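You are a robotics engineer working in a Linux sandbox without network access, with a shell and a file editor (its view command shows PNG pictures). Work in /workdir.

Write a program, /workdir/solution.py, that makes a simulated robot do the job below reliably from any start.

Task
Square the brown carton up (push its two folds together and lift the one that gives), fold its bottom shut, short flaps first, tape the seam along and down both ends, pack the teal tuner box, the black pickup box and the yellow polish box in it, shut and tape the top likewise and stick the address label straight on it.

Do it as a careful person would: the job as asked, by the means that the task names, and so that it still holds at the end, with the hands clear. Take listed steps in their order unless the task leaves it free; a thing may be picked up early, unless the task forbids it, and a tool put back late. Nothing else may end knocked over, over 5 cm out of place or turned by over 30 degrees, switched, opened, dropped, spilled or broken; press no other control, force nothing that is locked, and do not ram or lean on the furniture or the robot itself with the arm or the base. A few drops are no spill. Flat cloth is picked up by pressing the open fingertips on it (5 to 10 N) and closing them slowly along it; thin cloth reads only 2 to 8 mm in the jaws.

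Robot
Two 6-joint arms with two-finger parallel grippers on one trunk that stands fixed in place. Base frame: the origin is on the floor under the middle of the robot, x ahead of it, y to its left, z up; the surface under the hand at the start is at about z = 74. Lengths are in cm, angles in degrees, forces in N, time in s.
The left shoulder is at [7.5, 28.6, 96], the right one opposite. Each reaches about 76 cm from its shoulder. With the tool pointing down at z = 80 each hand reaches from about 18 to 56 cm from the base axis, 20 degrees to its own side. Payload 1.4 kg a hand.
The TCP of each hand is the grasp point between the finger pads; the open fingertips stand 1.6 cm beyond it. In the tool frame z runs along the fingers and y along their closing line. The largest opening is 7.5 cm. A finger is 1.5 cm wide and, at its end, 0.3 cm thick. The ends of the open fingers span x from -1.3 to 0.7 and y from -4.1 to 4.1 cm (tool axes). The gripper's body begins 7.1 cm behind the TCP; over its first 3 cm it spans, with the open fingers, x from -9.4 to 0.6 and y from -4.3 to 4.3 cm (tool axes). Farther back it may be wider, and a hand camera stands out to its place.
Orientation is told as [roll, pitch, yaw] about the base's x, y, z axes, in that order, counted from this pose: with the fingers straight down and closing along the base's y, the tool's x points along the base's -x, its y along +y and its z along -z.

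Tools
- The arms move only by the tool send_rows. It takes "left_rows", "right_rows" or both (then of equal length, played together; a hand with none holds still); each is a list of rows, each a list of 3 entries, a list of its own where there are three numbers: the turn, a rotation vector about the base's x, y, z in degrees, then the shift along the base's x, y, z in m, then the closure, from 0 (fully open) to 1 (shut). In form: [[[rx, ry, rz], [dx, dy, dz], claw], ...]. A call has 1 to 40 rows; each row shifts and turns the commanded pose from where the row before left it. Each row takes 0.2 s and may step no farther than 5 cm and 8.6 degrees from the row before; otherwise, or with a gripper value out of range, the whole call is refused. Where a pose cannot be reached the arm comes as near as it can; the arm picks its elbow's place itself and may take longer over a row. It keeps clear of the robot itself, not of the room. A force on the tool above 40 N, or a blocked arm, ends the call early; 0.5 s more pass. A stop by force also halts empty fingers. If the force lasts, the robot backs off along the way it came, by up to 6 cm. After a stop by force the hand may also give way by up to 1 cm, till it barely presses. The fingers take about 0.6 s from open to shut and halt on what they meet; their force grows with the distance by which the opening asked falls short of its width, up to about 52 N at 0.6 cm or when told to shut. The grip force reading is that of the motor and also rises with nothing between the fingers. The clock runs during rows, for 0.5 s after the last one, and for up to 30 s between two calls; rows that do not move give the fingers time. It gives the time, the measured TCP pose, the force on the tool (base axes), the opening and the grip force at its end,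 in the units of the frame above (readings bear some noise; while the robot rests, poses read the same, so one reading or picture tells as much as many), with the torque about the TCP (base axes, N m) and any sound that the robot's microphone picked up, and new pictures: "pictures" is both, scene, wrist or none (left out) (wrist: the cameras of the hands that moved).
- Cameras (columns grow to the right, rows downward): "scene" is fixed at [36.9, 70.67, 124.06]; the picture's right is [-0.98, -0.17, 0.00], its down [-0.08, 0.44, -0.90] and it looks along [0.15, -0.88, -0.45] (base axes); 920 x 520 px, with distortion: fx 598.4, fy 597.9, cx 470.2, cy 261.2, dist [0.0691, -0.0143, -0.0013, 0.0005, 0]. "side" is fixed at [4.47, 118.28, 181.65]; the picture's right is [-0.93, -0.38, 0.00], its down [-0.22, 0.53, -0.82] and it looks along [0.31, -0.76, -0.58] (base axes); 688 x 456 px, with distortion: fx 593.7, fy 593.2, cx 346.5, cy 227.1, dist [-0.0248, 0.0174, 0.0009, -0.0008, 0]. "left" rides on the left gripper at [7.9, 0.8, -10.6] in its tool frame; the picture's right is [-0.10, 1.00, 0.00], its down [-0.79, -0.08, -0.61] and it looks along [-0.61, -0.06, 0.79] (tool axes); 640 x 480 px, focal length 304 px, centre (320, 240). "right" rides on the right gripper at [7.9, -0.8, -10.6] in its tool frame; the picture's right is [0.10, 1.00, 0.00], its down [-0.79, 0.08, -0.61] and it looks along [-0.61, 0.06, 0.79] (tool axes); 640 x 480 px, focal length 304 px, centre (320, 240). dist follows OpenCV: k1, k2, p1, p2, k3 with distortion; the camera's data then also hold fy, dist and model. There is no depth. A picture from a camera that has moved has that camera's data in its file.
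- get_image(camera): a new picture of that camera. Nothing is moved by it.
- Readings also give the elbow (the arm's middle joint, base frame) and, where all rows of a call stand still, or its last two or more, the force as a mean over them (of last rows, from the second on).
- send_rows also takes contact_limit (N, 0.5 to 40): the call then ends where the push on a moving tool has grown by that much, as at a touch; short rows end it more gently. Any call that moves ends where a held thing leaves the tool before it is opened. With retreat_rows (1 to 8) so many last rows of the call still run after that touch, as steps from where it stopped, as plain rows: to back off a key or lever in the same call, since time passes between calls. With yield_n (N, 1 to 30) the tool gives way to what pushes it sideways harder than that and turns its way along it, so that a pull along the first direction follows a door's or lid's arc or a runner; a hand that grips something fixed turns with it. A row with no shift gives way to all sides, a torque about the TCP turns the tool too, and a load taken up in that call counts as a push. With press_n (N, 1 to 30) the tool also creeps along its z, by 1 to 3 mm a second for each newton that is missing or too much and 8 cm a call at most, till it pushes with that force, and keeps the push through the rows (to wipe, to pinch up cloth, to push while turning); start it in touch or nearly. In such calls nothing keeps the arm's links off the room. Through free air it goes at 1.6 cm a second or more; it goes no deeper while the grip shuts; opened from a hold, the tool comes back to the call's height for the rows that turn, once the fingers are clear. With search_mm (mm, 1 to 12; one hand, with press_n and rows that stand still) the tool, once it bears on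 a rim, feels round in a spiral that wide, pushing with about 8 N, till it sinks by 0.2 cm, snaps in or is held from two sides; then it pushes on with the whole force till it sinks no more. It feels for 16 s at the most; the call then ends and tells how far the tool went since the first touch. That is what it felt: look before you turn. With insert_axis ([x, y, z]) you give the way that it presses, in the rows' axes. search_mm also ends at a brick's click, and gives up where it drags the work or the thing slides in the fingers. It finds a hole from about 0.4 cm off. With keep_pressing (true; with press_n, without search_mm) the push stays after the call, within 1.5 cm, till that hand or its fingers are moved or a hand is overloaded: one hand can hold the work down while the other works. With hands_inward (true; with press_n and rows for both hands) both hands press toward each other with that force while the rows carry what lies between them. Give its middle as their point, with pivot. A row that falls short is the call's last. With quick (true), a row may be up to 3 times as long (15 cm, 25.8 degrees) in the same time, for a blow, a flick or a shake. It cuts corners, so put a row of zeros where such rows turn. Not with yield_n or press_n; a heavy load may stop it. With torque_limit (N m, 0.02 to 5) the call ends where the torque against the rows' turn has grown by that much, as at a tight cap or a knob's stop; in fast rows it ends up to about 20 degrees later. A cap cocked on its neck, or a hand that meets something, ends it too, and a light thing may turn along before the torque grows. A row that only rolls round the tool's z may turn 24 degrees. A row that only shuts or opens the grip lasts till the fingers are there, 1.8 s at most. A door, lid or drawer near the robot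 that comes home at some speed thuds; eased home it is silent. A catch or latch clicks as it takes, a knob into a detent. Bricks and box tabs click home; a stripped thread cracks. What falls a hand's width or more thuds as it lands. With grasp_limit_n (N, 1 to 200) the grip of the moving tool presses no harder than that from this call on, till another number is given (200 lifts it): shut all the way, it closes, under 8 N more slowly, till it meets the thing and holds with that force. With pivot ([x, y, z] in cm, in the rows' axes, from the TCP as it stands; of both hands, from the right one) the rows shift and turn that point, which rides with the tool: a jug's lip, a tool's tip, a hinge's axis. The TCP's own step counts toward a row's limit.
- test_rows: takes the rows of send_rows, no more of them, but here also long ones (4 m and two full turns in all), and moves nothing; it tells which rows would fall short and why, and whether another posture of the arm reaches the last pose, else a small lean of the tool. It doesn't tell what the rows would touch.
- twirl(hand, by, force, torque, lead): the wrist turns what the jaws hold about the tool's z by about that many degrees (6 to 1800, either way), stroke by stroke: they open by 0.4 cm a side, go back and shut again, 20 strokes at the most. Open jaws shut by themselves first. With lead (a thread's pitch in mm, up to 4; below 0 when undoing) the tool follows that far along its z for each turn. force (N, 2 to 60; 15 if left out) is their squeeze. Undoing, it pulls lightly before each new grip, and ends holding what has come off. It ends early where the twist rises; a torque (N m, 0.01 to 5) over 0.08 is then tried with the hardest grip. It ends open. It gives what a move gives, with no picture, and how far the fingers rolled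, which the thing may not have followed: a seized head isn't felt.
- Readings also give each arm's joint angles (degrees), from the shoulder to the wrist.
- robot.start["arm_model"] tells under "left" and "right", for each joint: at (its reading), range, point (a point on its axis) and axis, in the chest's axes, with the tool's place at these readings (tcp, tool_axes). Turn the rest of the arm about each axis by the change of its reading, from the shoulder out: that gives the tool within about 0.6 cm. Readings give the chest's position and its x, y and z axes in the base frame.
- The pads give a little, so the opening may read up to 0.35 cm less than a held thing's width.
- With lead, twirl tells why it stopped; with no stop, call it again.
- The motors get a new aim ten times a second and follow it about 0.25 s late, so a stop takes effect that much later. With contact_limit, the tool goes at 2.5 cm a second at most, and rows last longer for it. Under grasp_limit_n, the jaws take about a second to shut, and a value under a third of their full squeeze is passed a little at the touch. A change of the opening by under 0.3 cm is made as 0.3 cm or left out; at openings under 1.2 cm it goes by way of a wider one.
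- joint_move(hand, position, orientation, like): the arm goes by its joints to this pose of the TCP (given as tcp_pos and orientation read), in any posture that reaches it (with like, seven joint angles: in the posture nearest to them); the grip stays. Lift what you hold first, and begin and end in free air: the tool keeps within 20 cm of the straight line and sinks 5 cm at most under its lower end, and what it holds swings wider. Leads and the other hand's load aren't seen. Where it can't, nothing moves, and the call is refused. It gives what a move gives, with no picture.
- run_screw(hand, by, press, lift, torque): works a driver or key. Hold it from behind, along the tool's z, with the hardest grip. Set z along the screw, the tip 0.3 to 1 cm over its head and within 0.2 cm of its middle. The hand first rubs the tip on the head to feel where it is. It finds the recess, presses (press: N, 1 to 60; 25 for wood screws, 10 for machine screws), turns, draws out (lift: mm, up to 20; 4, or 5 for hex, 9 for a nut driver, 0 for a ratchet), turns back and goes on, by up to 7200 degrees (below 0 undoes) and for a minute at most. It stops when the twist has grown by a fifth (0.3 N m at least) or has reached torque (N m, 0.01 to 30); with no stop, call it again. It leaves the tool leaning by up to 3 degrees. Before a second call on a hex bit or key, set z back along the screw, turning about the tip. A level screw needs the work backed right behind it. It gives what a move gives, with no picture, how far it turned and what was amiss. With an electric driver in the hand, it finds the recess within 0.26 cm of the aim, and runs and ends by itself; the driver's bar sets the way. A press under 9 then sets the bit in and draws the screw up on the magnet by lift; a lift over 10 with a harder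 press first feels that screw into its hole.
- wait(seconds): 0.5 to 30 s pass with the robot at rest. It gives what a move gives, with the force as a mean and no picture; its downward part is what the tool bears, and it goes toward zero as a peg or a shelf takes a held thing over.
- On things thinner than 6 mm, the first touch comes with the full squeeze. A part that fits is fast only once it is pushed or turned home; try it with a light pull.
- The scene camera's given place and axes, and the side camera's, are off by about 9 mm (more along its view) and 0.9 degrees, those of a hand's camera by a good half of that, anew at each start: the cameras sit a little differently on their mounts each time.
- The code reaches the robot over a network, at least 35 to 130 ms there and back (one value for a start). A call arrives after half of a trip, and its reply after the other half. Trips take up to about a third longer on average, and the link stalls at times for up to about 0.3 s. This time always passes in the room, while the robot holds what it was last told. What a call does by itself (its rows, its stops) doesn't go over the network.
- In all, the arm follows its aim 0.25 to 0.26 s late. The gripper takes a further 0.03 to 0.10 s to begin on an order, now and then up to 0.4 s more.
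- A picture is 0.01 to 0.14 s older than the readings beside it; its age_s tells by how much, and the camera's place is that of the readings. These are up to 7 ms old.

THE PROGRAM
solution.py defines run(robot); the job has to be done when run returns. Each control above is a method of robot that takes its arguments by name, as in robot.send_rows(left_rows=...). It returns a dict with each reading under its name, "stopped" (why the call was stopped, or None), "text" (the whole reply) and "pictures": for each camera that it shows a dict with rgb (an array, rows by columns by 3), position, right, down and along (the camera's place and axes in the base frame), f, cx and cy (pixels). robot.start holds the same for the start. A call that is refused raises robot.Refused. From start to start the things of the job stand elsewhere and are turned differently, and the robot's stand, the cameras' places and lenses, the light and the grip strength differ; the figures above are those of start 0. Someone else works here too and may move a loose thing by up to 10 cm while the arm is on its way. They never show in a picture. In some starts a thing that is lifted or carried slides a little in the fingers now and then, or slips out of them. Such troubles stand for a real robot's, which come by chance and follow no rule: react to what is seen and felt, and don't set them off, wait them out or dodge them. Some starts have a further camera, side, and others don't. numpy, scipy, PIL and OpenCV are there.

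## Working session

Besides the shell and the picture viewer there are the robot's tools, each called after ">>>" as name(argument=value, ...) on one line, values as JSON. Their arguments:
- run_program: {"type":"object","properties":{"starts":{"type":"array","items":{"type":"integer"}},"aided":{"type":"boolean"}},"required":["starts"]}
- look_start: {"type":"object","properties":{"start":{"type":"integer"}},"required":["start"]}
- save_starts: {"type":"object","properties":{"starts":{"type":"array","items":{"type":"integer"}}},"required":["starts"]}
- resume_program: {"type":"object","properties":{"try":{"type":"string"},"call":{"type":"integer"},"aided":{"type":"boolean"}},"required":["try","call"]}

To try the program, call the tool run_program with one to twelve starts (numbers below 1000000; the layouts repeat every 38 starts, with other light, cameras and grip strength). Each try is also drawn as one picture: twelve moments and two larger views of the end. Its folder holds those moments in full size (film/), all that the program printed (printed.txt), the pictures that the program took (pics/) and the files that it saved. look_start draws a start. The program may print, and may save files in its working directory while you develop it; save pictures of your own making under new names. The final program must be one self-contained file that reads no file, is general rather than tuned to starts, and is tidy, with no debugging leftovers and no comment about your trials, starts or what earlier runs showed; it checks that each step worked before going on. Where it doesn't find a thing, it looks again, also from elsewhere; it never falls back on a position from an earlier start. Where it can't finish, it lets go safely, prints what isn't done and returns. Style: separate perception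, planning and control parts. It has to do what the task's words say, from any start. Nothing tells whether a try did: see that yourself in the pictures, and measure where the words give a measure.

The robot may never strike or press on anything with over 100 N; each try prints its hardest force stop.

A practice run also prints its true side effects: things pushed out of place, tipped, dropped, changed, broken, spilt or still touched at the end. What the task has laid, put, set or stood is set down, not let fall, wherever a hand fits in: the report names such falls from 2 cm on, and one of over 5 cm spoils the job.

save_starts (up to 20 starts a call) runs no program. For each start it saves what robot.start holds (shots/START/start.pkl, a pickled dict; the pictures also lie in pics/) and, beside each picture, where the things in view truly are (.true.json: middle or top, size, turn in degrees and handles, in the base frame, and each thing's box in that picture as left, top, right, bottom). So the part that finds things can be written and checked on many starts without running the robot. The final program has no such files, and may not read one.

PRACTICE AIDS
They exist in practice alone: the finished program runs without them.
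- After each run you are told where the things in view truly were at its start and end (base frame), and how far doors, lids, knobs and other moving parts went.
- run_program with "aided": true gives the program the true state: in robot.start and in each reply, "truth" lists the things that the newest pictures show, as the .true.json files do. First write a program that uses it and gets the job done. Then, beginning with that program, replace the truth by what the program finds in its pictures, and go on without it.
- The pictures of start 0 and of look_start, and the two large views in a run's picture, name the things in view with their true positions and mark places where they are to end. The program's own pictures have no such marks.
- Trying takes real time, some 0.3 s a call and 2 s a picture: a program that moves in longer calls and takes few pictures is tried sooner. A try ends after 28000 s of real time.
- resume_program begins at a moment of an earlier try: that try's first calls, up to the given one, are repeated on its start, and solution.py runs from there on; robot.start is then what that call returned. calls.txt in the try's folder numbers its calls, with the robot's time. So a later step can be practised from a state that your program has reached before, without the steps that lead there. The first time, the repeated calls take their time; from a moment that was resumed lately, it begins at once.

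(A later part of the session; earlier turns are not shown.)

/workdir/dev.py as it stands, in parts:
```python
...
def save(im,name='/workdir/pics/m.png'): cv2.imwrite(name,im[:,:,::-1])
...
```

View /workdir/pics/m.png

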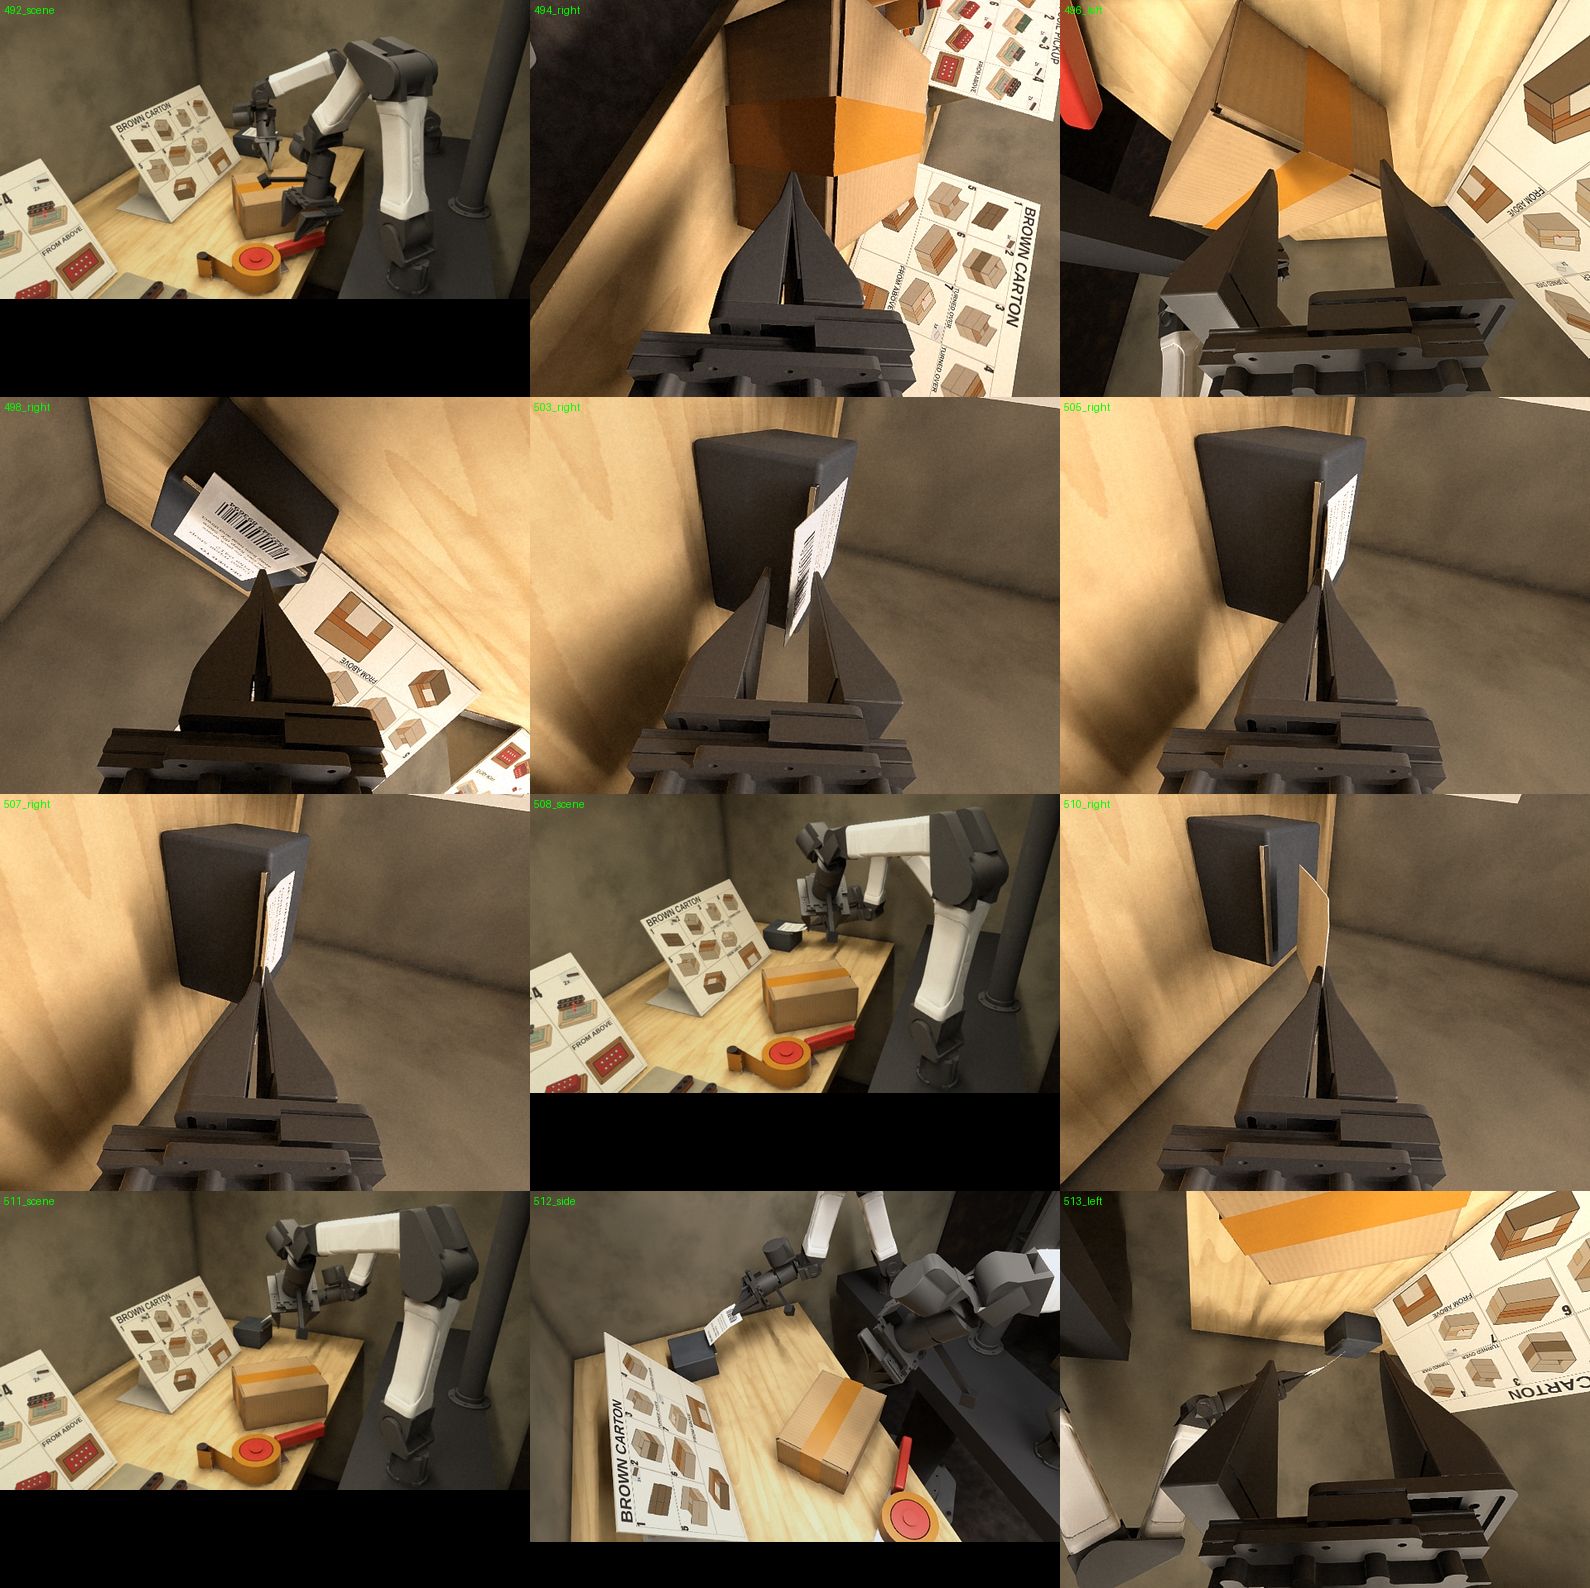

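```bash
cd /workdir && cat crop.py && python - <<'E'
from PIL import Image
r='runs/067_start35/pics/'
a=Image.open(r+'510_right.png').crop((200,40,440,260)).resize((720,660),Image.LANCZOS)
b=Image.open(r+'512_side.png').crop((150,110,290,240)).resize((710,660),Image.LANCZOS)
c=Image.open(r+'513_left.png').crop((240,140,400,280)).resize((720,630),Image.LANCZOS)
d=Image.open(r+'494_right.png').crop((200,20,520,300)).resize((720,630),Image.LANCZOS)
m=Image.new('RGB',(1440,1290));m.paste(a,(0,0));m.paste(b,(720,0));m.paste(c,(0,660));m.paste(d,(720,660));m.save('pics/m.png')
E
cat src/f2_boxes.py; tail -5 runs/067_start35/calls.txt
```

```text
#!/usr/bin/env python3
# crop.py cols width x0 y0 x1 y1 files...
import sys, cv2, numpy as np
cols,w,x0,y0,x1,y1=map(int,sys.argv[1:7]); ims=[]
for f in sys.argv[7:]:
    im=cv2.imread(f)[y0:y1,x0:x1]; im=cv2.resize(im,(w,int(w*im.shape[0]/im.shape[1])),interpolation=cv2.INTER_AREA)
    cv2.putText(im,f.split('/')[-1][:-4],(3,12),0,0.4,(0,255,0),1); ims.append(im)
h=max(i.shape[0] for i in ims); M=np.zeros((h*((len(ims)+cols-1)//cols),w*cols,3),np.uint8)
for k,i in enumerate(ims): M[k//cols*h:k//cols*h+i.shape[0],k%cols*w:k%cols*w+w]=i
cv2.imwrite('/workdir/pics/m.png',M)


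# ---------------------------------------------------------------- planning: the boxes and the label

BOXES = {"teal tuner box": vec(11.0, 5.5, 4.0), "black pickup box": vec(11.5, 5.0, 3.5), "yellow polish box": vec(8.5, 4.0, 3.5)}
BERTHS = {"teal tuner box": (3.9, 0.0, (12, 17, 22)), "black pickup box": (-3.8, 0.0, (12, 17, 22)),
          "yellow polish box": (-3.2, 3.5, (6, 11))}
FLOOR = 2 * CARD - SHUT_HEIGHT
BOX_PLAY = 1.7


def box_grasps(size):
    """Poses of the tool in a box's frame, with its jaws across the box and its fingers leaning from the camera's side."""
    for lean, along in itertools.product((0, 10, 20, 30, 40), (0, -1.5, 1.5, -3)):
        yield abs(lean - 15) / 100 + abs(along) / 8, Pose((along, 0, size[2] / 2 - 1.1), tool_axes(turn(Y, -lean) @ -Z, -X))


def berth_options(carton, name, grasp):
    """Ways to lower a box into the carton and to draw the open hand out. The hand leans away from the near wall."""
    (across, height, rolls), size = BERTHS[name], BOXES[name]
    side = np.sign(across)
    for along, roll, rise in itertools.product((1.5, 3, 4.2, 0), rolls, (0, 10, 20)):
        if abs(along) + size[0] / 2 > WALL_HALF[0] - 1:
            continue
        edge = vec(along, across - side * size[1] / 2, FLOOR + height)
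        berth = Pose((along, across, FLOOR + height + size[2] / 2)).turned(X, side * roll, edge)
        over = Pose((along / 2, across / 3, OPEN_HEIGHT + size[2] / 2 + 2), turn(Y, -rise))
        rim = Pose((along, across / 3, OPEN_HEIGHT - 4), turn(Y, -rise / 2))
        clear = berth.shifted(berth.R[:, 2] * (6 - height))
        way = [Aim(carton.pose @ pose @ grasp, gap=size[1]) for pose in (over, rim, clear, berth.toward(clear, 0.3), berth)]
        yield rise / 100 + roll / 60, way + [aim.changed(gap=size[1] + 1.0) for aim in way[::-1]]


def pick_options(box, grasp):
    """Ways to come down round a box; the hand may roll a little against it."""
    for half, roll in itertools.product((0, 180), (0, -10, 10, -20, 20)):
        pose = box.pose @ Pose((0, 0, abs(roll) / 40), turn(Z, half) @ turn(X, roll)) @ grasp
        around = Aim(pose, gap=min(FULL_GAP, box.size[1] + BOX_PLAY + abs(roll) / 20))
        yield abs(roll) / 12, [around.away(pose.R @ grasp.R.T @ Z * 5), around, around.changed(gap=box.size[1]).away(Z * 7)]


def box_balls(size):
    return np.array([(x * (size[0] / 2 - 1.6), y * (size[1] / 2 - 1.6), 0, size[2] / 2 + 0.3) for x in np.linspace(-1, 1, 4) for y in (-1, 1)])


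LABEL = vec(11.4, 7.6, 0.02)
LABEL_Z = 81.5
LABEL_HOLD = vec(-LABEL[0] / 2 + 1.0, 0.0, 0.0)
PAD = vec(0.0, 0.0, 0.6)


def label_grasp(pitch, camera, swing=0):
    """The tool's pose in the label's frame, whose x leads from the free end along it. The jaws stand one over the other."""
    axes = turn(Z, swing) @ turn(Y, pitch) @ tool_axes(X, camera * Y)
    return Pose(LABEL_HOLD - axes @ PAD, axes)


def peel_options(label):
    """Ways to take the label by its free end and draw it off the feeder."""
    for pitch, camera, swing in itertools.product((10, 20, 30), (1, -1), (0, -15, 15, -30, 30)):
        around = Aim(label @ label_grasp(pitch, camera, swing), point=PAD, gap=2.4)
        along, held = label.R[:, 0], around.changed(gap=0.0)
        yield pitch / 40 + abs(swing) / 40, [around.away(-around.pose.R[:, 2] * 4), around, held.away(Z * 1.5 - along * 2), held.away(Z * 8 - along * 6)]
442 669.6 s send_rows
443 669.6 s get_image
444 669.7 s get_image
445 669.8 s get_image
446 669.8 s get_image
```

View /workdir/pics/m.png

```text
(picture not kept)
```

```bash
cd /workdir && cat src/a_kin.py src/b_body.py src/d_things.py src/f_plan.py src/g_ctl.py
```

```text
import itertools
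import math
import numpy as np
import cv2
from scipy.spatial.distance import cdist
from scipy.spatial.transform import Rotation
from scipy.optimize import least_squares

# ---------------------------------------------------------------- geometry

X, Y, Z = np.eye(3)
TABLE_Z = 74.0
TOOL_DOWN = np.diag([-1.0, 1.0, -1.0])


def vec(*values):
    return np.array(values, float)


def unit(v):
    return np.asarray(v, float) / np.linalg.norm(v)


def turn(axis, degrees):
    x, y, z = axis
    n = math.sqrt(x * x + y * y + z * z)
    x, y, z = x / n, y / n, z / n
    c, s = math.cos(math.radians(degrees)), math.sin(math.radians(degrees))
    k = 1 - c
    return np.array([[c + x * x * k, x * y * k - z * s, x * z * k + y * s],
                     [x * y * k + z * s, c + y * y * k, y * z * k - x * s],
                     [x * z * k - y * s, y * z * k + x * s, c + z * z * k]])


def rotvec(R):
    return Rotation.from_matrix(R).as_rotvec(degrees=True)


def from_rotvec(v):
    return Rotation.from_rotvec(v, degrees=True).as_matrix()


def from_rpy(rpy):
    return Rotation.from_euler("xyz", rpy, degrees=True).as_matrix() @ TOOL_DOWN


def to_rpy(R):
    return Rotation.from_matrix(R @ TOOL_DOWN).as_euler("xyz", degrees=True)


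def tool_axes(along, camera_side):
    """Tool orientation with the fingers along one direction and the camera toward another."""
    z = unit(along)
    x = unit(camera_side - z * np.dot(camera_side, z))
    return np.column_stack([x, np.cross(z, x), z])


def wrap(degrees, period=360.0):
    return (degrees + period / 2) % period - period / 2


class Pose:
    """A rigid frame: position in cm and rotation matrix."""

    def __init__(self, p=(0, 0, 0), R=None):
        self.p = np.array(p, float)
        self.R = np.eye(3) if R is None else np.array(R, float)

    def __matmul__(self, other):
        return Pose(self.p + self.R @ other.p, self.R @ other.R)

    def __call__(self, *points):
        pts = np.asarray(points[0] if len(points) == 1 else points, float)
        return pts @ self.R.T + self.p

    def inv(self):
        return Pose(-self.R.T @ self.p, self.R.T)

    def shifted(self, d):
        return Pose(self.p + d, self.R)

    def advanced(self, d):
        return Pose(self.p + self.R[:, 2] * d, self.R)

    def turned(self, axis, degrees, about=None):
        T = turn(axis, degrees)
        about = self.p if about is None else about
        return Pose(about + T @ (self.p - about), T @ self.R)

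    def toward(self, other, s):
        return Pose(self.p + s * (other.p - self.p), from_rotvec(s * rotvec(other.R @ self.R.T)) @ self.R)

    def gap(self, other):
        return np.linalg.norm(self.p - other.p), np.linalg.norm(rotvec(other.R @ self.R.T))

    @property
    def yaw(self):
        return math.degrees(math.atan2(self.R[1, 0], self.R[0, 0]))


# ---------------------------------------------------------------- arm kinematics

JOINT_LOW = vec(-148, -88, 2, -88, 2, -118)
JOINT_HIGH = vec(173, 118, 175, 88, 178, 118)
SHOULDER_OUT, SHOULDER_Z, UPPER_ARM, FOREARM, FOREARM_BEND, WRIST_LINK = 2.0, 96.0, 26.4, 25.22, 13.76, 7.4
WRIST_IN_TOOL = vec(-4.4, 0.0, -16.65)
SIDE = {"left": 1.0, "right": -1.0}


def arm_base(hand):
    return vec(6.0, 30.0 * SIDE[hand], SHOULDER_Z)


def arm_points(hand, q):
    """Shoulder, elbow, the two wrist joints and the tool pose at the joint angles q."""
    s = SIDE[hand]
    heading = turn(Z, -s * q[0])
    shoulder = arm_base(hand) + heading @ X * SHOULDER_OUT
    elbow = shoulder + heading @ turn(Y, q[1]) @ Z * UPPER_ARM
    wrist = elbow + heading @ turn(Y, q[1] + q[2] - FOREARM_BEND) @ Z * FOREARM
    link = heading @ turn(Y, q[1] + q[2] + q[3])
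    centre = wrist + link @ Z * WRIST_LINK
    R = link @ turn(X, -s * (q[4] - 90)) @ turn(Z, -s * q[5])
    return shoulder, elbow, wrist, centre, Pose(centre - R @ WRIST_IN_TOOL, R)


def forward(hand, q):
    return arm_points(hand, q)[-1]


def inverse(hand, pose):
    """Joint angles of the elbow-up posture for a tool pose, or None beyond the arm's length."""
    s = SIDE[hand]
    w = pose(WRIST_IN_TOOL) - arm_base(hand)
    azimuth = math.degrees(math.atan2(w[1], w[0]))
    local = turn(Z, -azimuth) @ pose.R
    pitch = math.degrees(math.atan2(local[0, 2], local[2, 2])) % 360
    rest = turn(Y, -pitch) @ local
    swing = math.degrees(math.atan2(-rest[1, 2], rest[2, 2]))
    roll = math.degrees(math.atan2(-rest[0, 1], rest[0, 0]))
    r = math.hypot(w[0], w[1]) - SHOULDER_OUT - WRIST_LINK * math.sin(math.radians(pitch))
    h = w[2] - WRIST_LINK * math.cos(math.radians(pitch))
    c = (r * r + h * h - UPPER_ARM ** 2 - FOREARM ** 2) / (2 * UPPER_ARM * FOREARM)
    if abs(c) > 1:
        return None
    bend = math.acos(c)
    q2 = math.degrees(math.atan2(r, h) - math.atan2(FOREARM * math.sin(bend), UPPER_ARM + FOREARM * c))
    q3 = math.degrees(bend) + FOREARM_BEND
    return vec(-s * azimuth, q2, q3, pitch - q2 - q3, 90 - s * swing, -s * roll)


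def joint_margin(hand, pose):
    """Degrees by which a pose stays inside the joint ranges (5 for each cm of reach left); negative beyond them."""
    q = inverse(hand, pose)
    if q is None:
        return -90.0
    stretch = 5 * (UPPER_ARM + FOREARM) * (1 - math.cos(math.radians(q[2] - FOREARM_BEND) / 2))
    return float(min((q - JOINT_LOW).min(), (JOINT_HIGH - q).min(), stretch))


# ---------------------------------------------------------------- the robot's shape

FINGER_PROFILE = vec((-6.6, -5.0, -3.5, -2.1, -0.8, 0.4, 1.6), (-9.5, -7.6, -5.6, -4.3, -3.0, -2.1, -1.3),
                     (2.4, 2.2, 1.6, 1.1, 0.63, 0.45, 0.25))
FINGER_SECTIONS = [(z, *(np.interp(z, FINGER_PROFILE[0], row) for row in FINGER_PROFILE[1:])) for z in np.linspace(1.6, -6.6, 12)]
FINGER_OUTLINE = np.array([(x, side * depth, z, side / 2) for z, low, thick in FINGER_SECTIONS
                           for x in np.linspace(low, 0.7, int(2.6 - low / 4)) for depth in (0.0, thick) for side in (-1, 1)])
HOUSING = np.array(
    [(x, y, z) for x in np.linspace(-9.4, 0.6, 9) for y in np.linspace(-4.3, 4.3, 8) for z in (-7.1, -8.6, -10.1)
     if abs(y) > 4 or abs(x + 4.4) > 4]
    + [(-4.4 + 3 * math.cos(a), 3 * math.sin(a), z) for a in np.arange(8) * math.pi / 4 for z in (-12.5, -15, -17.5, -20)]
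    + [(x, y, z) for x, z in ((9.6, -11.0), (8.3, -9.5), (8.3, -12.6), (6.8, -11.0)) for y in (-1.8, -0.6, 0.6, 1.8)]
    + [(x, 0.0, -11.0) for x in (1.8, 3.0, 4.2, 5.4)])
HAND_BULK = np.array([(-6.5, 0, -8.6, 4.6), (-2.0, 0, -8.6, 4.6), (-4.4, 0, -14, 3.5), (8.3, 0, -11, 2.3), (4, 0, -11, 2)])
FOREARM_BULK = np.array([(0, y, 0, 5.0) for y in (-3.8, 0, 3.8)] + [(-6, y, 2.5, 3.4) for y in (-1.5, 1.5)]
                        + [(-6, 0, z, 3.5) for z in (6, 9, 12, 15, 18, 21)])
WRIST_BULK = np.array([(0, 0, 0, 4.2), (-3, 0, 4, 3.6), (0, 0, WRIST_LINK, 3.3), (-4, 0, WRIST_LINK, 3.5), (-7, 0, WRIST_LINK, 3.6)])
FULL_GAP = 7.5
FINGERTIP = vec(-0.3, 0.0, 1.6)
FINGER_TAPER = np.maximum(1.0, 6.0 / (1.601 - FINGER_OUTLINE[:, 2]))


class Block:
    """An oriented box: the pose of its middle and its size."""

    def __init__(self, pose, size):
        self.pose = pose
        self.size = np.array(size, float)

    def corners(self):
        return self.pose(np.array(list(itertools.product((-0.5, 0.5), repeat=3))) * self.size)

    def distances(self, points):
        """Signed distances of points."""
        d = np.abs((points - self.pose.p) @ self.pose.R) - self.size / 2
        return np.sqrt((np.maximum(d, 0) ** 2).sum(axis=-1)) + np.minimum(d.max(axis=-1), 0)


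def placed(balls, pose):
    return np.column_stack([pose(balls[:, :3]), balls[:, 3]])


class Posture:
    """An arm at given joint angles: its outline, and balls that fill it."""

    def __init__(self, hand, q, gap, load=None):
        self.hand, self.q = hand, q
        shoulder, elbow, wrist, centre, self.tool = arm_points(hand, q)
        forearm = Pose(elbow, turn(Z, -SIDE[hand] * q[0]) @ turn(Y, q[1] + q[2]))
        link = Pose(wrist, forearm.R @ turn(Y, q[3]))
        links = np.vstack([placed(FOREARM_BULK, forearm), placed(WRIST_BULK, link)])
        fingers = FINGER_OUTLINE[:, :3] + np.outer(FINGER_OUTLINE[:, 3], Y * gap)
        points = self.tool(np.vstack([fingers, HOUSING]))
        load = np.zeros((0, 4)) if load is None else load
        hand_balls, load = placed(HAND_BULK, self.tool), placed(load, self.tool)
        self.upper_arm = np.array([(*(shoulder + (elbow - shoulder) * t), 4.0) for t in np.linspace(-0.2, 0.9, 9)])
        self.outline = np.vstack([np.column_stack([points, np.zeros(len(points))]), links, load])
        self.front = np.vstack([np.column_stack([points[:len(fingers)], np.full(len(fingers), 0.1)]), hand_balls, load])
        self.bulk = np.vstack([self.front, links, self.upper_arm])


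class Sweep:
    """The space that an arm fills in several postures."""

    def __init__(self, postures):
        self.bulk = np.vstack([posture.bulk for posture in postures])


def ball_gap(some, others):
    return float((cdist(some[:, :3], others[:, :3]) - some[:, None, 3] - others[None, :, 3]).min())


# ---------------------------------------------------------------- the things' shapes

CARD = 0.34
FLAP = 8.1
WALL_HALF = vec(11.17, 8.17)
HINGE_HEIGHT = (4.7, 5.1)
SHUT_HEIGHT = HINGE_HEIGHT[1] + CARD / 2
OPEN_HEIGHT = HINGE_HEIGHT[1] + FLAP


class Carton:
    """The squared carton. Its frame lies in the middle of the walls, x along the seam and z toward the upper end."""

    def __init__(self, pose):
        self.pose = pose

    def flap(self, axis, side, angle):
        """Frame on a flap's hinge, y along the flap and z out of its outer face. Axis 0 has the short flaps."""
        out = side * np.eye(3)[axis]
        along = math.cos(math.radians(angle)) * Z - math.sin(math.radians(angle)) * out
        across = np.cross(Z, out)
        return self.pose @ Pose(out * WALL_HALF[axis] + Z * HINGE_HEIGHT[axis], np.column_stack([across, along, np.cross(across, along)]))

    def flap_block(self, axis, side, angle):
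        return Block(self.flap(axis, side, angle) @ Pose((0, FLAP / 2, 0)), (2 * WALL_HALF[1 - axis] - CARD, FLAP, CARD))

    def blocks(self, short=0.0, long=0.0):
        """Walls and upper flaps, these folded in by the given angles (one for both, or one for each side)."""
        blocks = []
        for axis, angles in enumerate((short, long)):
            for side, angle in zip((1, -1), np.broadcast_to(angles, 2)):
                size = np.append(2 * WALL_HALF + CARD, OPEN_HEIGHT + HINGE_HEIGHT[axis])
                size[axis] = CARD
                middle = side * np.eye(3)[axis] * WALL_HALF[axis] + Z * (HINGE_HEIGHT[axis] - size[2] / 2)
                blocks += [Block(self.pose @ Pose(middle), size), self.flap_block(axis, side, angle)]
        return blocks

    def hull(self, below=OPEN_HEIGHT, above=OPEN_HEIGHT):
        return Block(self.pose @ Pose((0, 0, (above - below) / 2)), (*(2 * WALL_HALF + CARD), above + below))


ROLL = vec(3.7, 0.9, 0.0)
ROLLER = vec(14.15, -5.05, 0.0)
ROLLER_RADIUS = 1.2
GUN_WIDTH = 5.8
GUN_WEIGHT = 3.0
GUN_MIDDLE = vec(0.5, -1.0, 0.0)
GUN_PARTS = ("roll", "nose", "handle")
HANDLE_Y = -1.7
GUN_BALLS = np.array([(*(ROLL + turn(Z, a) @ X * 3.3 + Z * z), 2.1) for a in range(0, 360, 45) for z in (-1, 1)]
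                     + [(x, HANDLE_Y, 0, 1.7) for x in (-14, -11.5, -9, -6.5, -4)]
                     + [(x, y, z, 1.3) for x, y in ((14.15, -5.05), (12.7, -2.8), (10.5, -4)) for z in (-1.6, 1.6)])


def gun_blocks(gun):
    """The tape gun's roll, nose and handle. Its frame has x toward the nose and z up as it lies."""
    return [Block(gun @ Pose(ROLL), (10, 10, GUN_WIDTH)), Block(gun @ Pose((11.5, -3.9, 0)), (7.8, 4.8, GUN_WIDTH)),
            Block(gun @ Pose((-8.3, HANDLE_Y, 0)), (14.2, 2.1, 3.6))]


# ---------------------------------------------------------------- planning: room for the arms

CARTON = ("carton",)
WAY_LOW, WAY_HIGH = vec(-90, -50, 30, -85, 6, -114), vec(130, 114, 171, 85, 174, 114)


class Trouble(Exception):
    """A step could not be done."""


class Aim:
    """Where a tool is to be, with what force one of its points is to push there, and how wide its jaws stand."""

    def __init__(self, pose, push=(0, 0, 0), point=FINGERTIP, gap=None):
        self.pose, self.push, self.point, self.gap = pose, np.array(push, float), np.array(point, float), gap

    @classmethod
    def at(cls, place, axes, point=FINGERTIP, push=(0, 0, 0), gap=None):
        return cls(Pose(place - axes @ point, axes), push, point, gap)

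    @property
    def place(self):
        return self.pose(self.point)

    def changed(self, **parts):
        return Aim(**{**vars(self), **parts})

    def away(self, shift):
        """The same aim, shifted and pushing on nothing."""
        return self.changed(pose=self.pose.shifted(shift), push=(0, 0, 0))

    def toward(self, other, s):
        def between(a, b):
            return a + s * (b - a)

        gap = other.gap if self.gap is None or other.gap is None else between(self.gap, other.gap)
        return Aim.at(between(self.place, other.place), self.pose.toward(other.pose, s).R, between(self.point, other.point),
                      between(self.push, other.push), gap)

    def posture(self, hand, load=None):
        return Posture(hand, inverse(hand, self.pose), self.gap or 0.0, load)


class Room:
    """The obstacles round the arms, and free ways between them."""

    def __init__(self):
        self.blocks = {"shelf": Block(Pose((-2, 0, 86)), (37, 120, 7)), "trunk": Block(Pose((0, 0, 100)), (12, 12, 120)),
                       "table": Block(Pose((60, 0, TABLE_Z - 20)), (200, 200, 40))}
        self.random = np.random.default_rng(0)

    def set_gun(self, gun):
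        """Notes where the tape gun lies, or with None that it is in the hand."""
        for name, block in zip(GUN_PARTS, gun_blocks(gun or Pose())):
            self.blocks[name] = block
            if gun is None:
                del self.blocks[name]

    def clearance(self, posture, other=None, ignore=(), touched=()):
        """Least distance of an arm from the obstacles, itself and the other arm. Fingertips may meet touched blocks."""
        points, radii = posture.outline[:, :3], posture.outline[:, 3]
        gaps = [(block.distances(points) - radii).min() for name, block in self.blocks.items() if name not in ignore]
        for block in touched:
            distances = block.distances(points) - radii
            distances[:len(FINGER_TAPER)] = np.where(FINGER_TAPER > 10, 10, distances[:len(FINGER_TAPER)] * FINGER_TAPER)
            gaps.append(distances.min())
        gaps.append(ball_gap(posture.front, posture.upper_arm) - 1.5)
        if other is not None:
            gaps.append(ball_gap(posture.bulk, other.bulk))
        return float(min(gaps))

    def ease(self, hand, aim, other=None, load=None, ignore=(), touched=()):
        """How well an arm takes an aim: its clearance in cm, or less where a joint nears its end."""
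        reach = joint_margin(hand, aim.pose) / 5
        if reach < 0.6:
            return reach - 5
        room = self.clearance(aim.posture(hand, load), other, ignore, touched)
        return min(reach, room, 3.0) + 0.05 * min(reach, 7.0) + 0.05 * min(room, 6.0)

    def choose(self, hand, options, others=None, load=None, ignore=(), touched=None, least=0.8):
        """Of options (penalty, list of aims) the aims that the arm takes with most ease."""
        best, chosen = -math.inf, None
        for penalty, aims in options:
            worst = math.inf
            for k in sorted(range(len(aims)), key=lambda k: -abs(2 * k - len(aims))):
                other = others[k] if isinstance(others, list) else others
                worst = min(worst, self.ease(hand, aims[k], other, load, ignore, touched[k] if touched else ()))
                if worst - penalty <= best or worst < least:
                    break
            else:
                best, chosen, self.last_ease = worst - penalty, aims, worst
        if chosen is None:
            raise Trouble(f"the {hand} hand has no room to work")
        return chosen

    def route(self, hand, start, goal, gap, other=None, load=None, ignore=()):
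        """Joint angles of the corners of a free way from start to goal."""
        def room_at(q):
            return self.clearance(Posture(hand, q, gap, load), other, ignore)

        ends = [(q, room_at(q) - 0.2) for q in (start, goal)]

        def free(a, b):
            count = int(np.abs(b - a).max() / 3) + 1
            for k in sorted(range(1, count + 1), key=lambda k: -(k & -k)):
                q = a + (b - a) * k / count
                if room_at(q) < min([2.5] + [have + 0.08 * np.abs(q - end).max() for end, have in ends]):
                    return False
            return True

        if free(start, goal):
            return [goal]
        trees = [[(start, None)], [(goal, None)]]
        for attempt in range(1600):
            tree, facing = trees[attempt % 2], trees[1 - attempt % 2]
            if attempt % 4 < 2:
                node = tree[self.random.integers(len(tree))]
                target = inverse(hand, forward(hand, node[0]).shifted(self.random.normal((0, 0, 5), 4)))
            else:
                target = start + (goal - start) * self.random.random() + self.random.normal(size=6) * (15 + attempt / 20)
                node = min(tree, key=lambda item: np.linalg.norm(item[0] - target))
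                target = node[0] + (target - node[0]) * self.random.choice((0.3, 1.0))
            if target is None or (np.clip(target, WAY_LOW, WAY_HIGH) != target).any() or not free(node[0], target):
                continue
            tree.append((target, node))
            nearest = min(facing, key=lambda item: np.linalg.norm(item[0] - target))
            if free(target, nearest[0]):
                way = self.branch(tree[-1])[::-1] + self.branch(nearest)
                return self.shortened(way[::-1] if attempt % 2 else way, free)[1:]
        raise Trouble(f"no free way for the {hand} arm")

    @staticmethod
    def branch(node):
        return [node[0]] + (Room.branch(node[1]) if node[1] else [])

    @staticmethod
    def shortened(way, free):
        for _ in range(5):
            k = 1
            while k < len(way) - 1:
                nearer = (2 * way[k] + way[k - 1] + way[k + 1]) / 4
                if free(way[k - 1], way[k + 1]):
                    del way[k]
                    continue
                if free(way[k - 1], nearer) and free(nearer, way[k + 1]):
                    way[k] = nearer
                k += 1
        return way


# ---------------------------------------------------------------- control: moving the arms

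JOINT_STIFFNESS = vec(330, 380, 400, 18, 11.5, 11.5)
JOINT_GIVE = np.degrees(1 / JOINT_STIFFNESS) + GEAR_GIVE
OTHER = {"left": "right", "right": "left"}
JOINT_LAG = vec(0.07, 0.12, 0.08, 0.33, 0.27, 0.32)
JOINT_DROOP = vec(-0.07, 0.13, -0.02, -0.04, -0.05, -0.05)


class Arms:
    """Moves both arms in true coordinates, by way of their models."""

    def __init__(self, robot, room):
        self.robot, self.room, self.reply = robot, room, robot.start
        self.models = {hand: ArmModel(hand) for hand in SIDE}
        self.opening = {hand: self.gap(hand) for hand in SIDE}
        self.load = {hand: None for hand in SIDE}
        self.weight = {hand: (0.0, FINGERTIP) for hand in SIDE}
        self.command, self.aim, self.trim, self.lag = {}, {}, {}, {}
        for hand in SIDE:
            self.rebase(hand)

    def rebase(self, hand):
        """Takes the place where an arm stands as its command."""
        self.command[hand] = Pose(self.reply[hand + "_tcp_pos"], from_rpy(self.reply[hand + "_orientation"]))
        self.aim[hand] = Aim(self.pose(hand), gap=self.opening[hand])
        self.trim[hand], self.lag[hand] = np.zeros(6), np.zeros(6)

    def recalibrate(self, models):
        self.models = models
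        for hand in SIDE:
            self.aim[hand] = Aim(self.pose(hand), gap=self.opening[hand])

    def readings(self, hand):
        return np.delete(np.array(self.reply[hand + "_joint angles"], float), 2)

    def pose(self, hand):
        return self.models[hand].tool(self.readings(hand))

    def gap(self, hand):
        return float(self.reply[hand + "_finger_gap"])

    def force(self, hand):
        return np.array(self.reply[hand + "_force"], float)

    def posture(self, hand):
        return Posture(hand, inverse(hand, self.pose(hand)), self.gap(hand), self.load[hand])

    def carrying(self, hand, q):
        weight, middle = self.weight[hand]
        return joint_torques(hand, q, Z * weight, forward(hand, q)(middle))

    def commands_for(self, hand, track):
        """The poses to command so that the soft, rubbing joints follow a list of aims."""
        commands, last = [self.command[hand]], self.models[hand].readings(self.aim[hand].pose)
        for aim in track:
            q = self.models[hand].readings(aim.pose)
            if q is None or last is None:
                raise Trouble(f"a place is out of the {hand} arm's reach")
            self.lag[hand], last = np.clip(self.lag[hand] + q - last, -JOINT_LAG, JOINT_LAG), q
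            torques = joint_torques(hand, q, aim.push, forward(hand, q)(aim.point)) + self.carrying(hand, q)
            q = q + torques * JOINT_GIVE + self.lag[hand] + self.trim[hand] - JOINT_DROOP
            if min((q - JOINT_LOW).min(), (JOINT_HIGH - q).min()) < 0.5:
                raise Trouble(f"a place is out of the {hand} arm's reach")
            commands.append(forward(hand, q))
        return commands

    def play(self, tracks, **options):
        """Plays lists of aims, one aim a row. Returns whether all rows ran."""
        commands = {hand: self.commands_for(hand, track) for hand, track in tracks.items()}
        rows = {hand: [] for hand in tracks}
        for k in range(len(next(iter(tracks.values())))):
            steps = {hand: (poses[k + 1].p - poses[k].p, rotvec(poses[k + 1].R @ poses[k].R.T)) for hand, poses in commands.items()}
            parts = int(max(max(np.linalg.norm(shift) / 4.8, np.linalg.norm(spin) / 8.3) for shift, spin in steps.values())) + 1
            for hand, (shift, spin) in steps.items():
                if tracks[hand][k].gap is not None:
                    self.opening[hand] = tracks[hand][k].gap
                claw = float(np.clip(1 - self.opening[hand] / FULL_GAP, 0, 1))
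                rows[hand] += [[(spin / parts).tolist(), (shift / parts / 100).tolist(), claw]] * parts
        count = len(next(iter(rows.values())))
        calls = math.ceil(count / 40)
        for k in range(calls):
            part = slice(k * count // calls, (k + 1) * count // calls)
            self.reply = self.robot.send_rows(**{hand + "_rows": rows[hand][part] for hand in rows}, **options)
            if self.reply["stopped"] or "out of reach" in self.reply["text"]:
                for hand in tracks:
                    self.opening[hand] = FULL_GAP * (1 - rows[hand][part][0][2])
                    self.rebase(hand)
                return False
        for hand, track in tracks.items():
            self.command[hand], self.aim[hand] = commands[hand][-1], track[-1].changed(gap=self.opening[hand])
        return True

    def move(self, goals, pace=2.5, rest=0, **options):
        """Moves along straight lines through a pose or aim, or a list of them, for each hand; pace is in cm a row."""
        goals = {hand: [g if isinstance(g, Aim) else Aim(g) for g in (goal if isinstance(goal, list) else [goal])]
                 for hand, goal in goals.items()}
        tracks = {hand: [self.aim[hand]] for hand in goals}
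        for k in range(max(map(len, goals.values()))):
            legs = {hand: (tracks[hand][-1], aims[min(k, len(aims) - 1)]) for hand, aims in goals.items()}
            length = max(max(a.pose.gap(b.pose)[0], a.pose.gap(b.pose)[1] / 3, np.linalg.norm(a.push - b.push) / 5)
                         for a, b in legs.values())
            count = max(1, math.ceil(length / pace))
            for hand, (a, b) in legs.items():
                tracks[hand] += [a.toward(b, (n + 1) / count) for n in range(count)]
        return self.play({hand: track[1:] + track[-1:] * rest for hand, track in tracks.items()}, **options)

    def grip(self, hand, gap, **options):
        return self.play({hand: [self.aim[hand].changed(gap=gap)] * 2}, **options)

    def withdraw(self, hand, distance):
        """Draws a hand back along its fingers."""
        aim = self.aim[hand]
        return self.move({hand: aim.away(-aim.pose.R[:, 2] * distance)}, 2.0)

    def travel(self, hand, goal, ignore=(), pace=4.0):
        """Takes one arm to an aim by a free way."""
        if joint_margin(hand, goal.pose) < 1:
            raise Trouble(f"a place is out of the {hand} arm's reach")
        for _ in range(2):
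            way = [inverse(hand, self.aim[hand].pose)]
            way += self.room.route(hand, way[0], inverse(hand, goal.pose), max(self.gap(hand), goal.gap or 0),
                                   self.posture(OTHER[hand]), self.load[hand], ignore)
            track = []
            for a, b in zip(way, way[1:]):
                shift, spin = forward(hand, a).gap(forward(hand, b))
                count = math.ceil(max(shift * 1.1, spin / 1.9, np.abs(b - a).max() / 2) / pace + 0.01)
                track += [Aim(forward(hand, a + (b - a) * (n + 1) / count)) for n in range(count)]
            track[len(track) // 3:] = [aim.changed(gap=goal.gap) for aim in track[len(track) // 3:]]
            self.trim[hand] = np.zeros(6)
            if self.play({hand: track + [goal]}):
                return
        raise Trouble(f"the {hand} arm was stopped on its way")

    def miss(self, hand):
        return self.pose(hand)(self.aim[hand].point) - self.aim[hand].place

    def strain(self, hand):
        q = self.readings(hand)
        carried = np.degrees(self.carrying(hand, q) / JOINT_STIFFNESS)
        return inverse(hand, self.command[hand]) - q - carried - self.trim[hand] - self.lag[hand] + JOINT_DROOP

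    def felt(self, hand):
        """The force with which the tool pushes, from how far the joints give way."""
        q = self.readings(hand)
        give = [np.degrees(joint_torques(hand, q, axis, forward(hand, q)(self.aim[hand].point)) / JOINT_STIFFNESS) for axis in (X, Y, Z)]
        return np.linalg.lstsq((np.array(give) / JOINT_LAG).T, self.strain(hand) / JOINT_LAG, rcond=None)[0]

    def settle(self, *hands, within=0.15):
        """Makes up for what is left of the joints' friction and of a load's weight, in free air."""
        for _ in range(3):
            off = [hand for hand in hands if np.linalg.norm(self.miss(hand)) > within]
            if not off:
                return
            for hand in off:
                miss = inverse(hand, self.aim[hand].pose) - inverse(hand, self.pose(hand))
                self.trim[hand] = np.clip(self.trim[hand] + 0.7 * miss, -3, 3)
            self.play({hand: [self.aim[hand]] for hand in off})

    def look(self, hand):
        picture = self.robot.get_image(camera=hand)["pictures"][hand]
        return View(hand, picture, self.readings(hand), self.models[hand])
```

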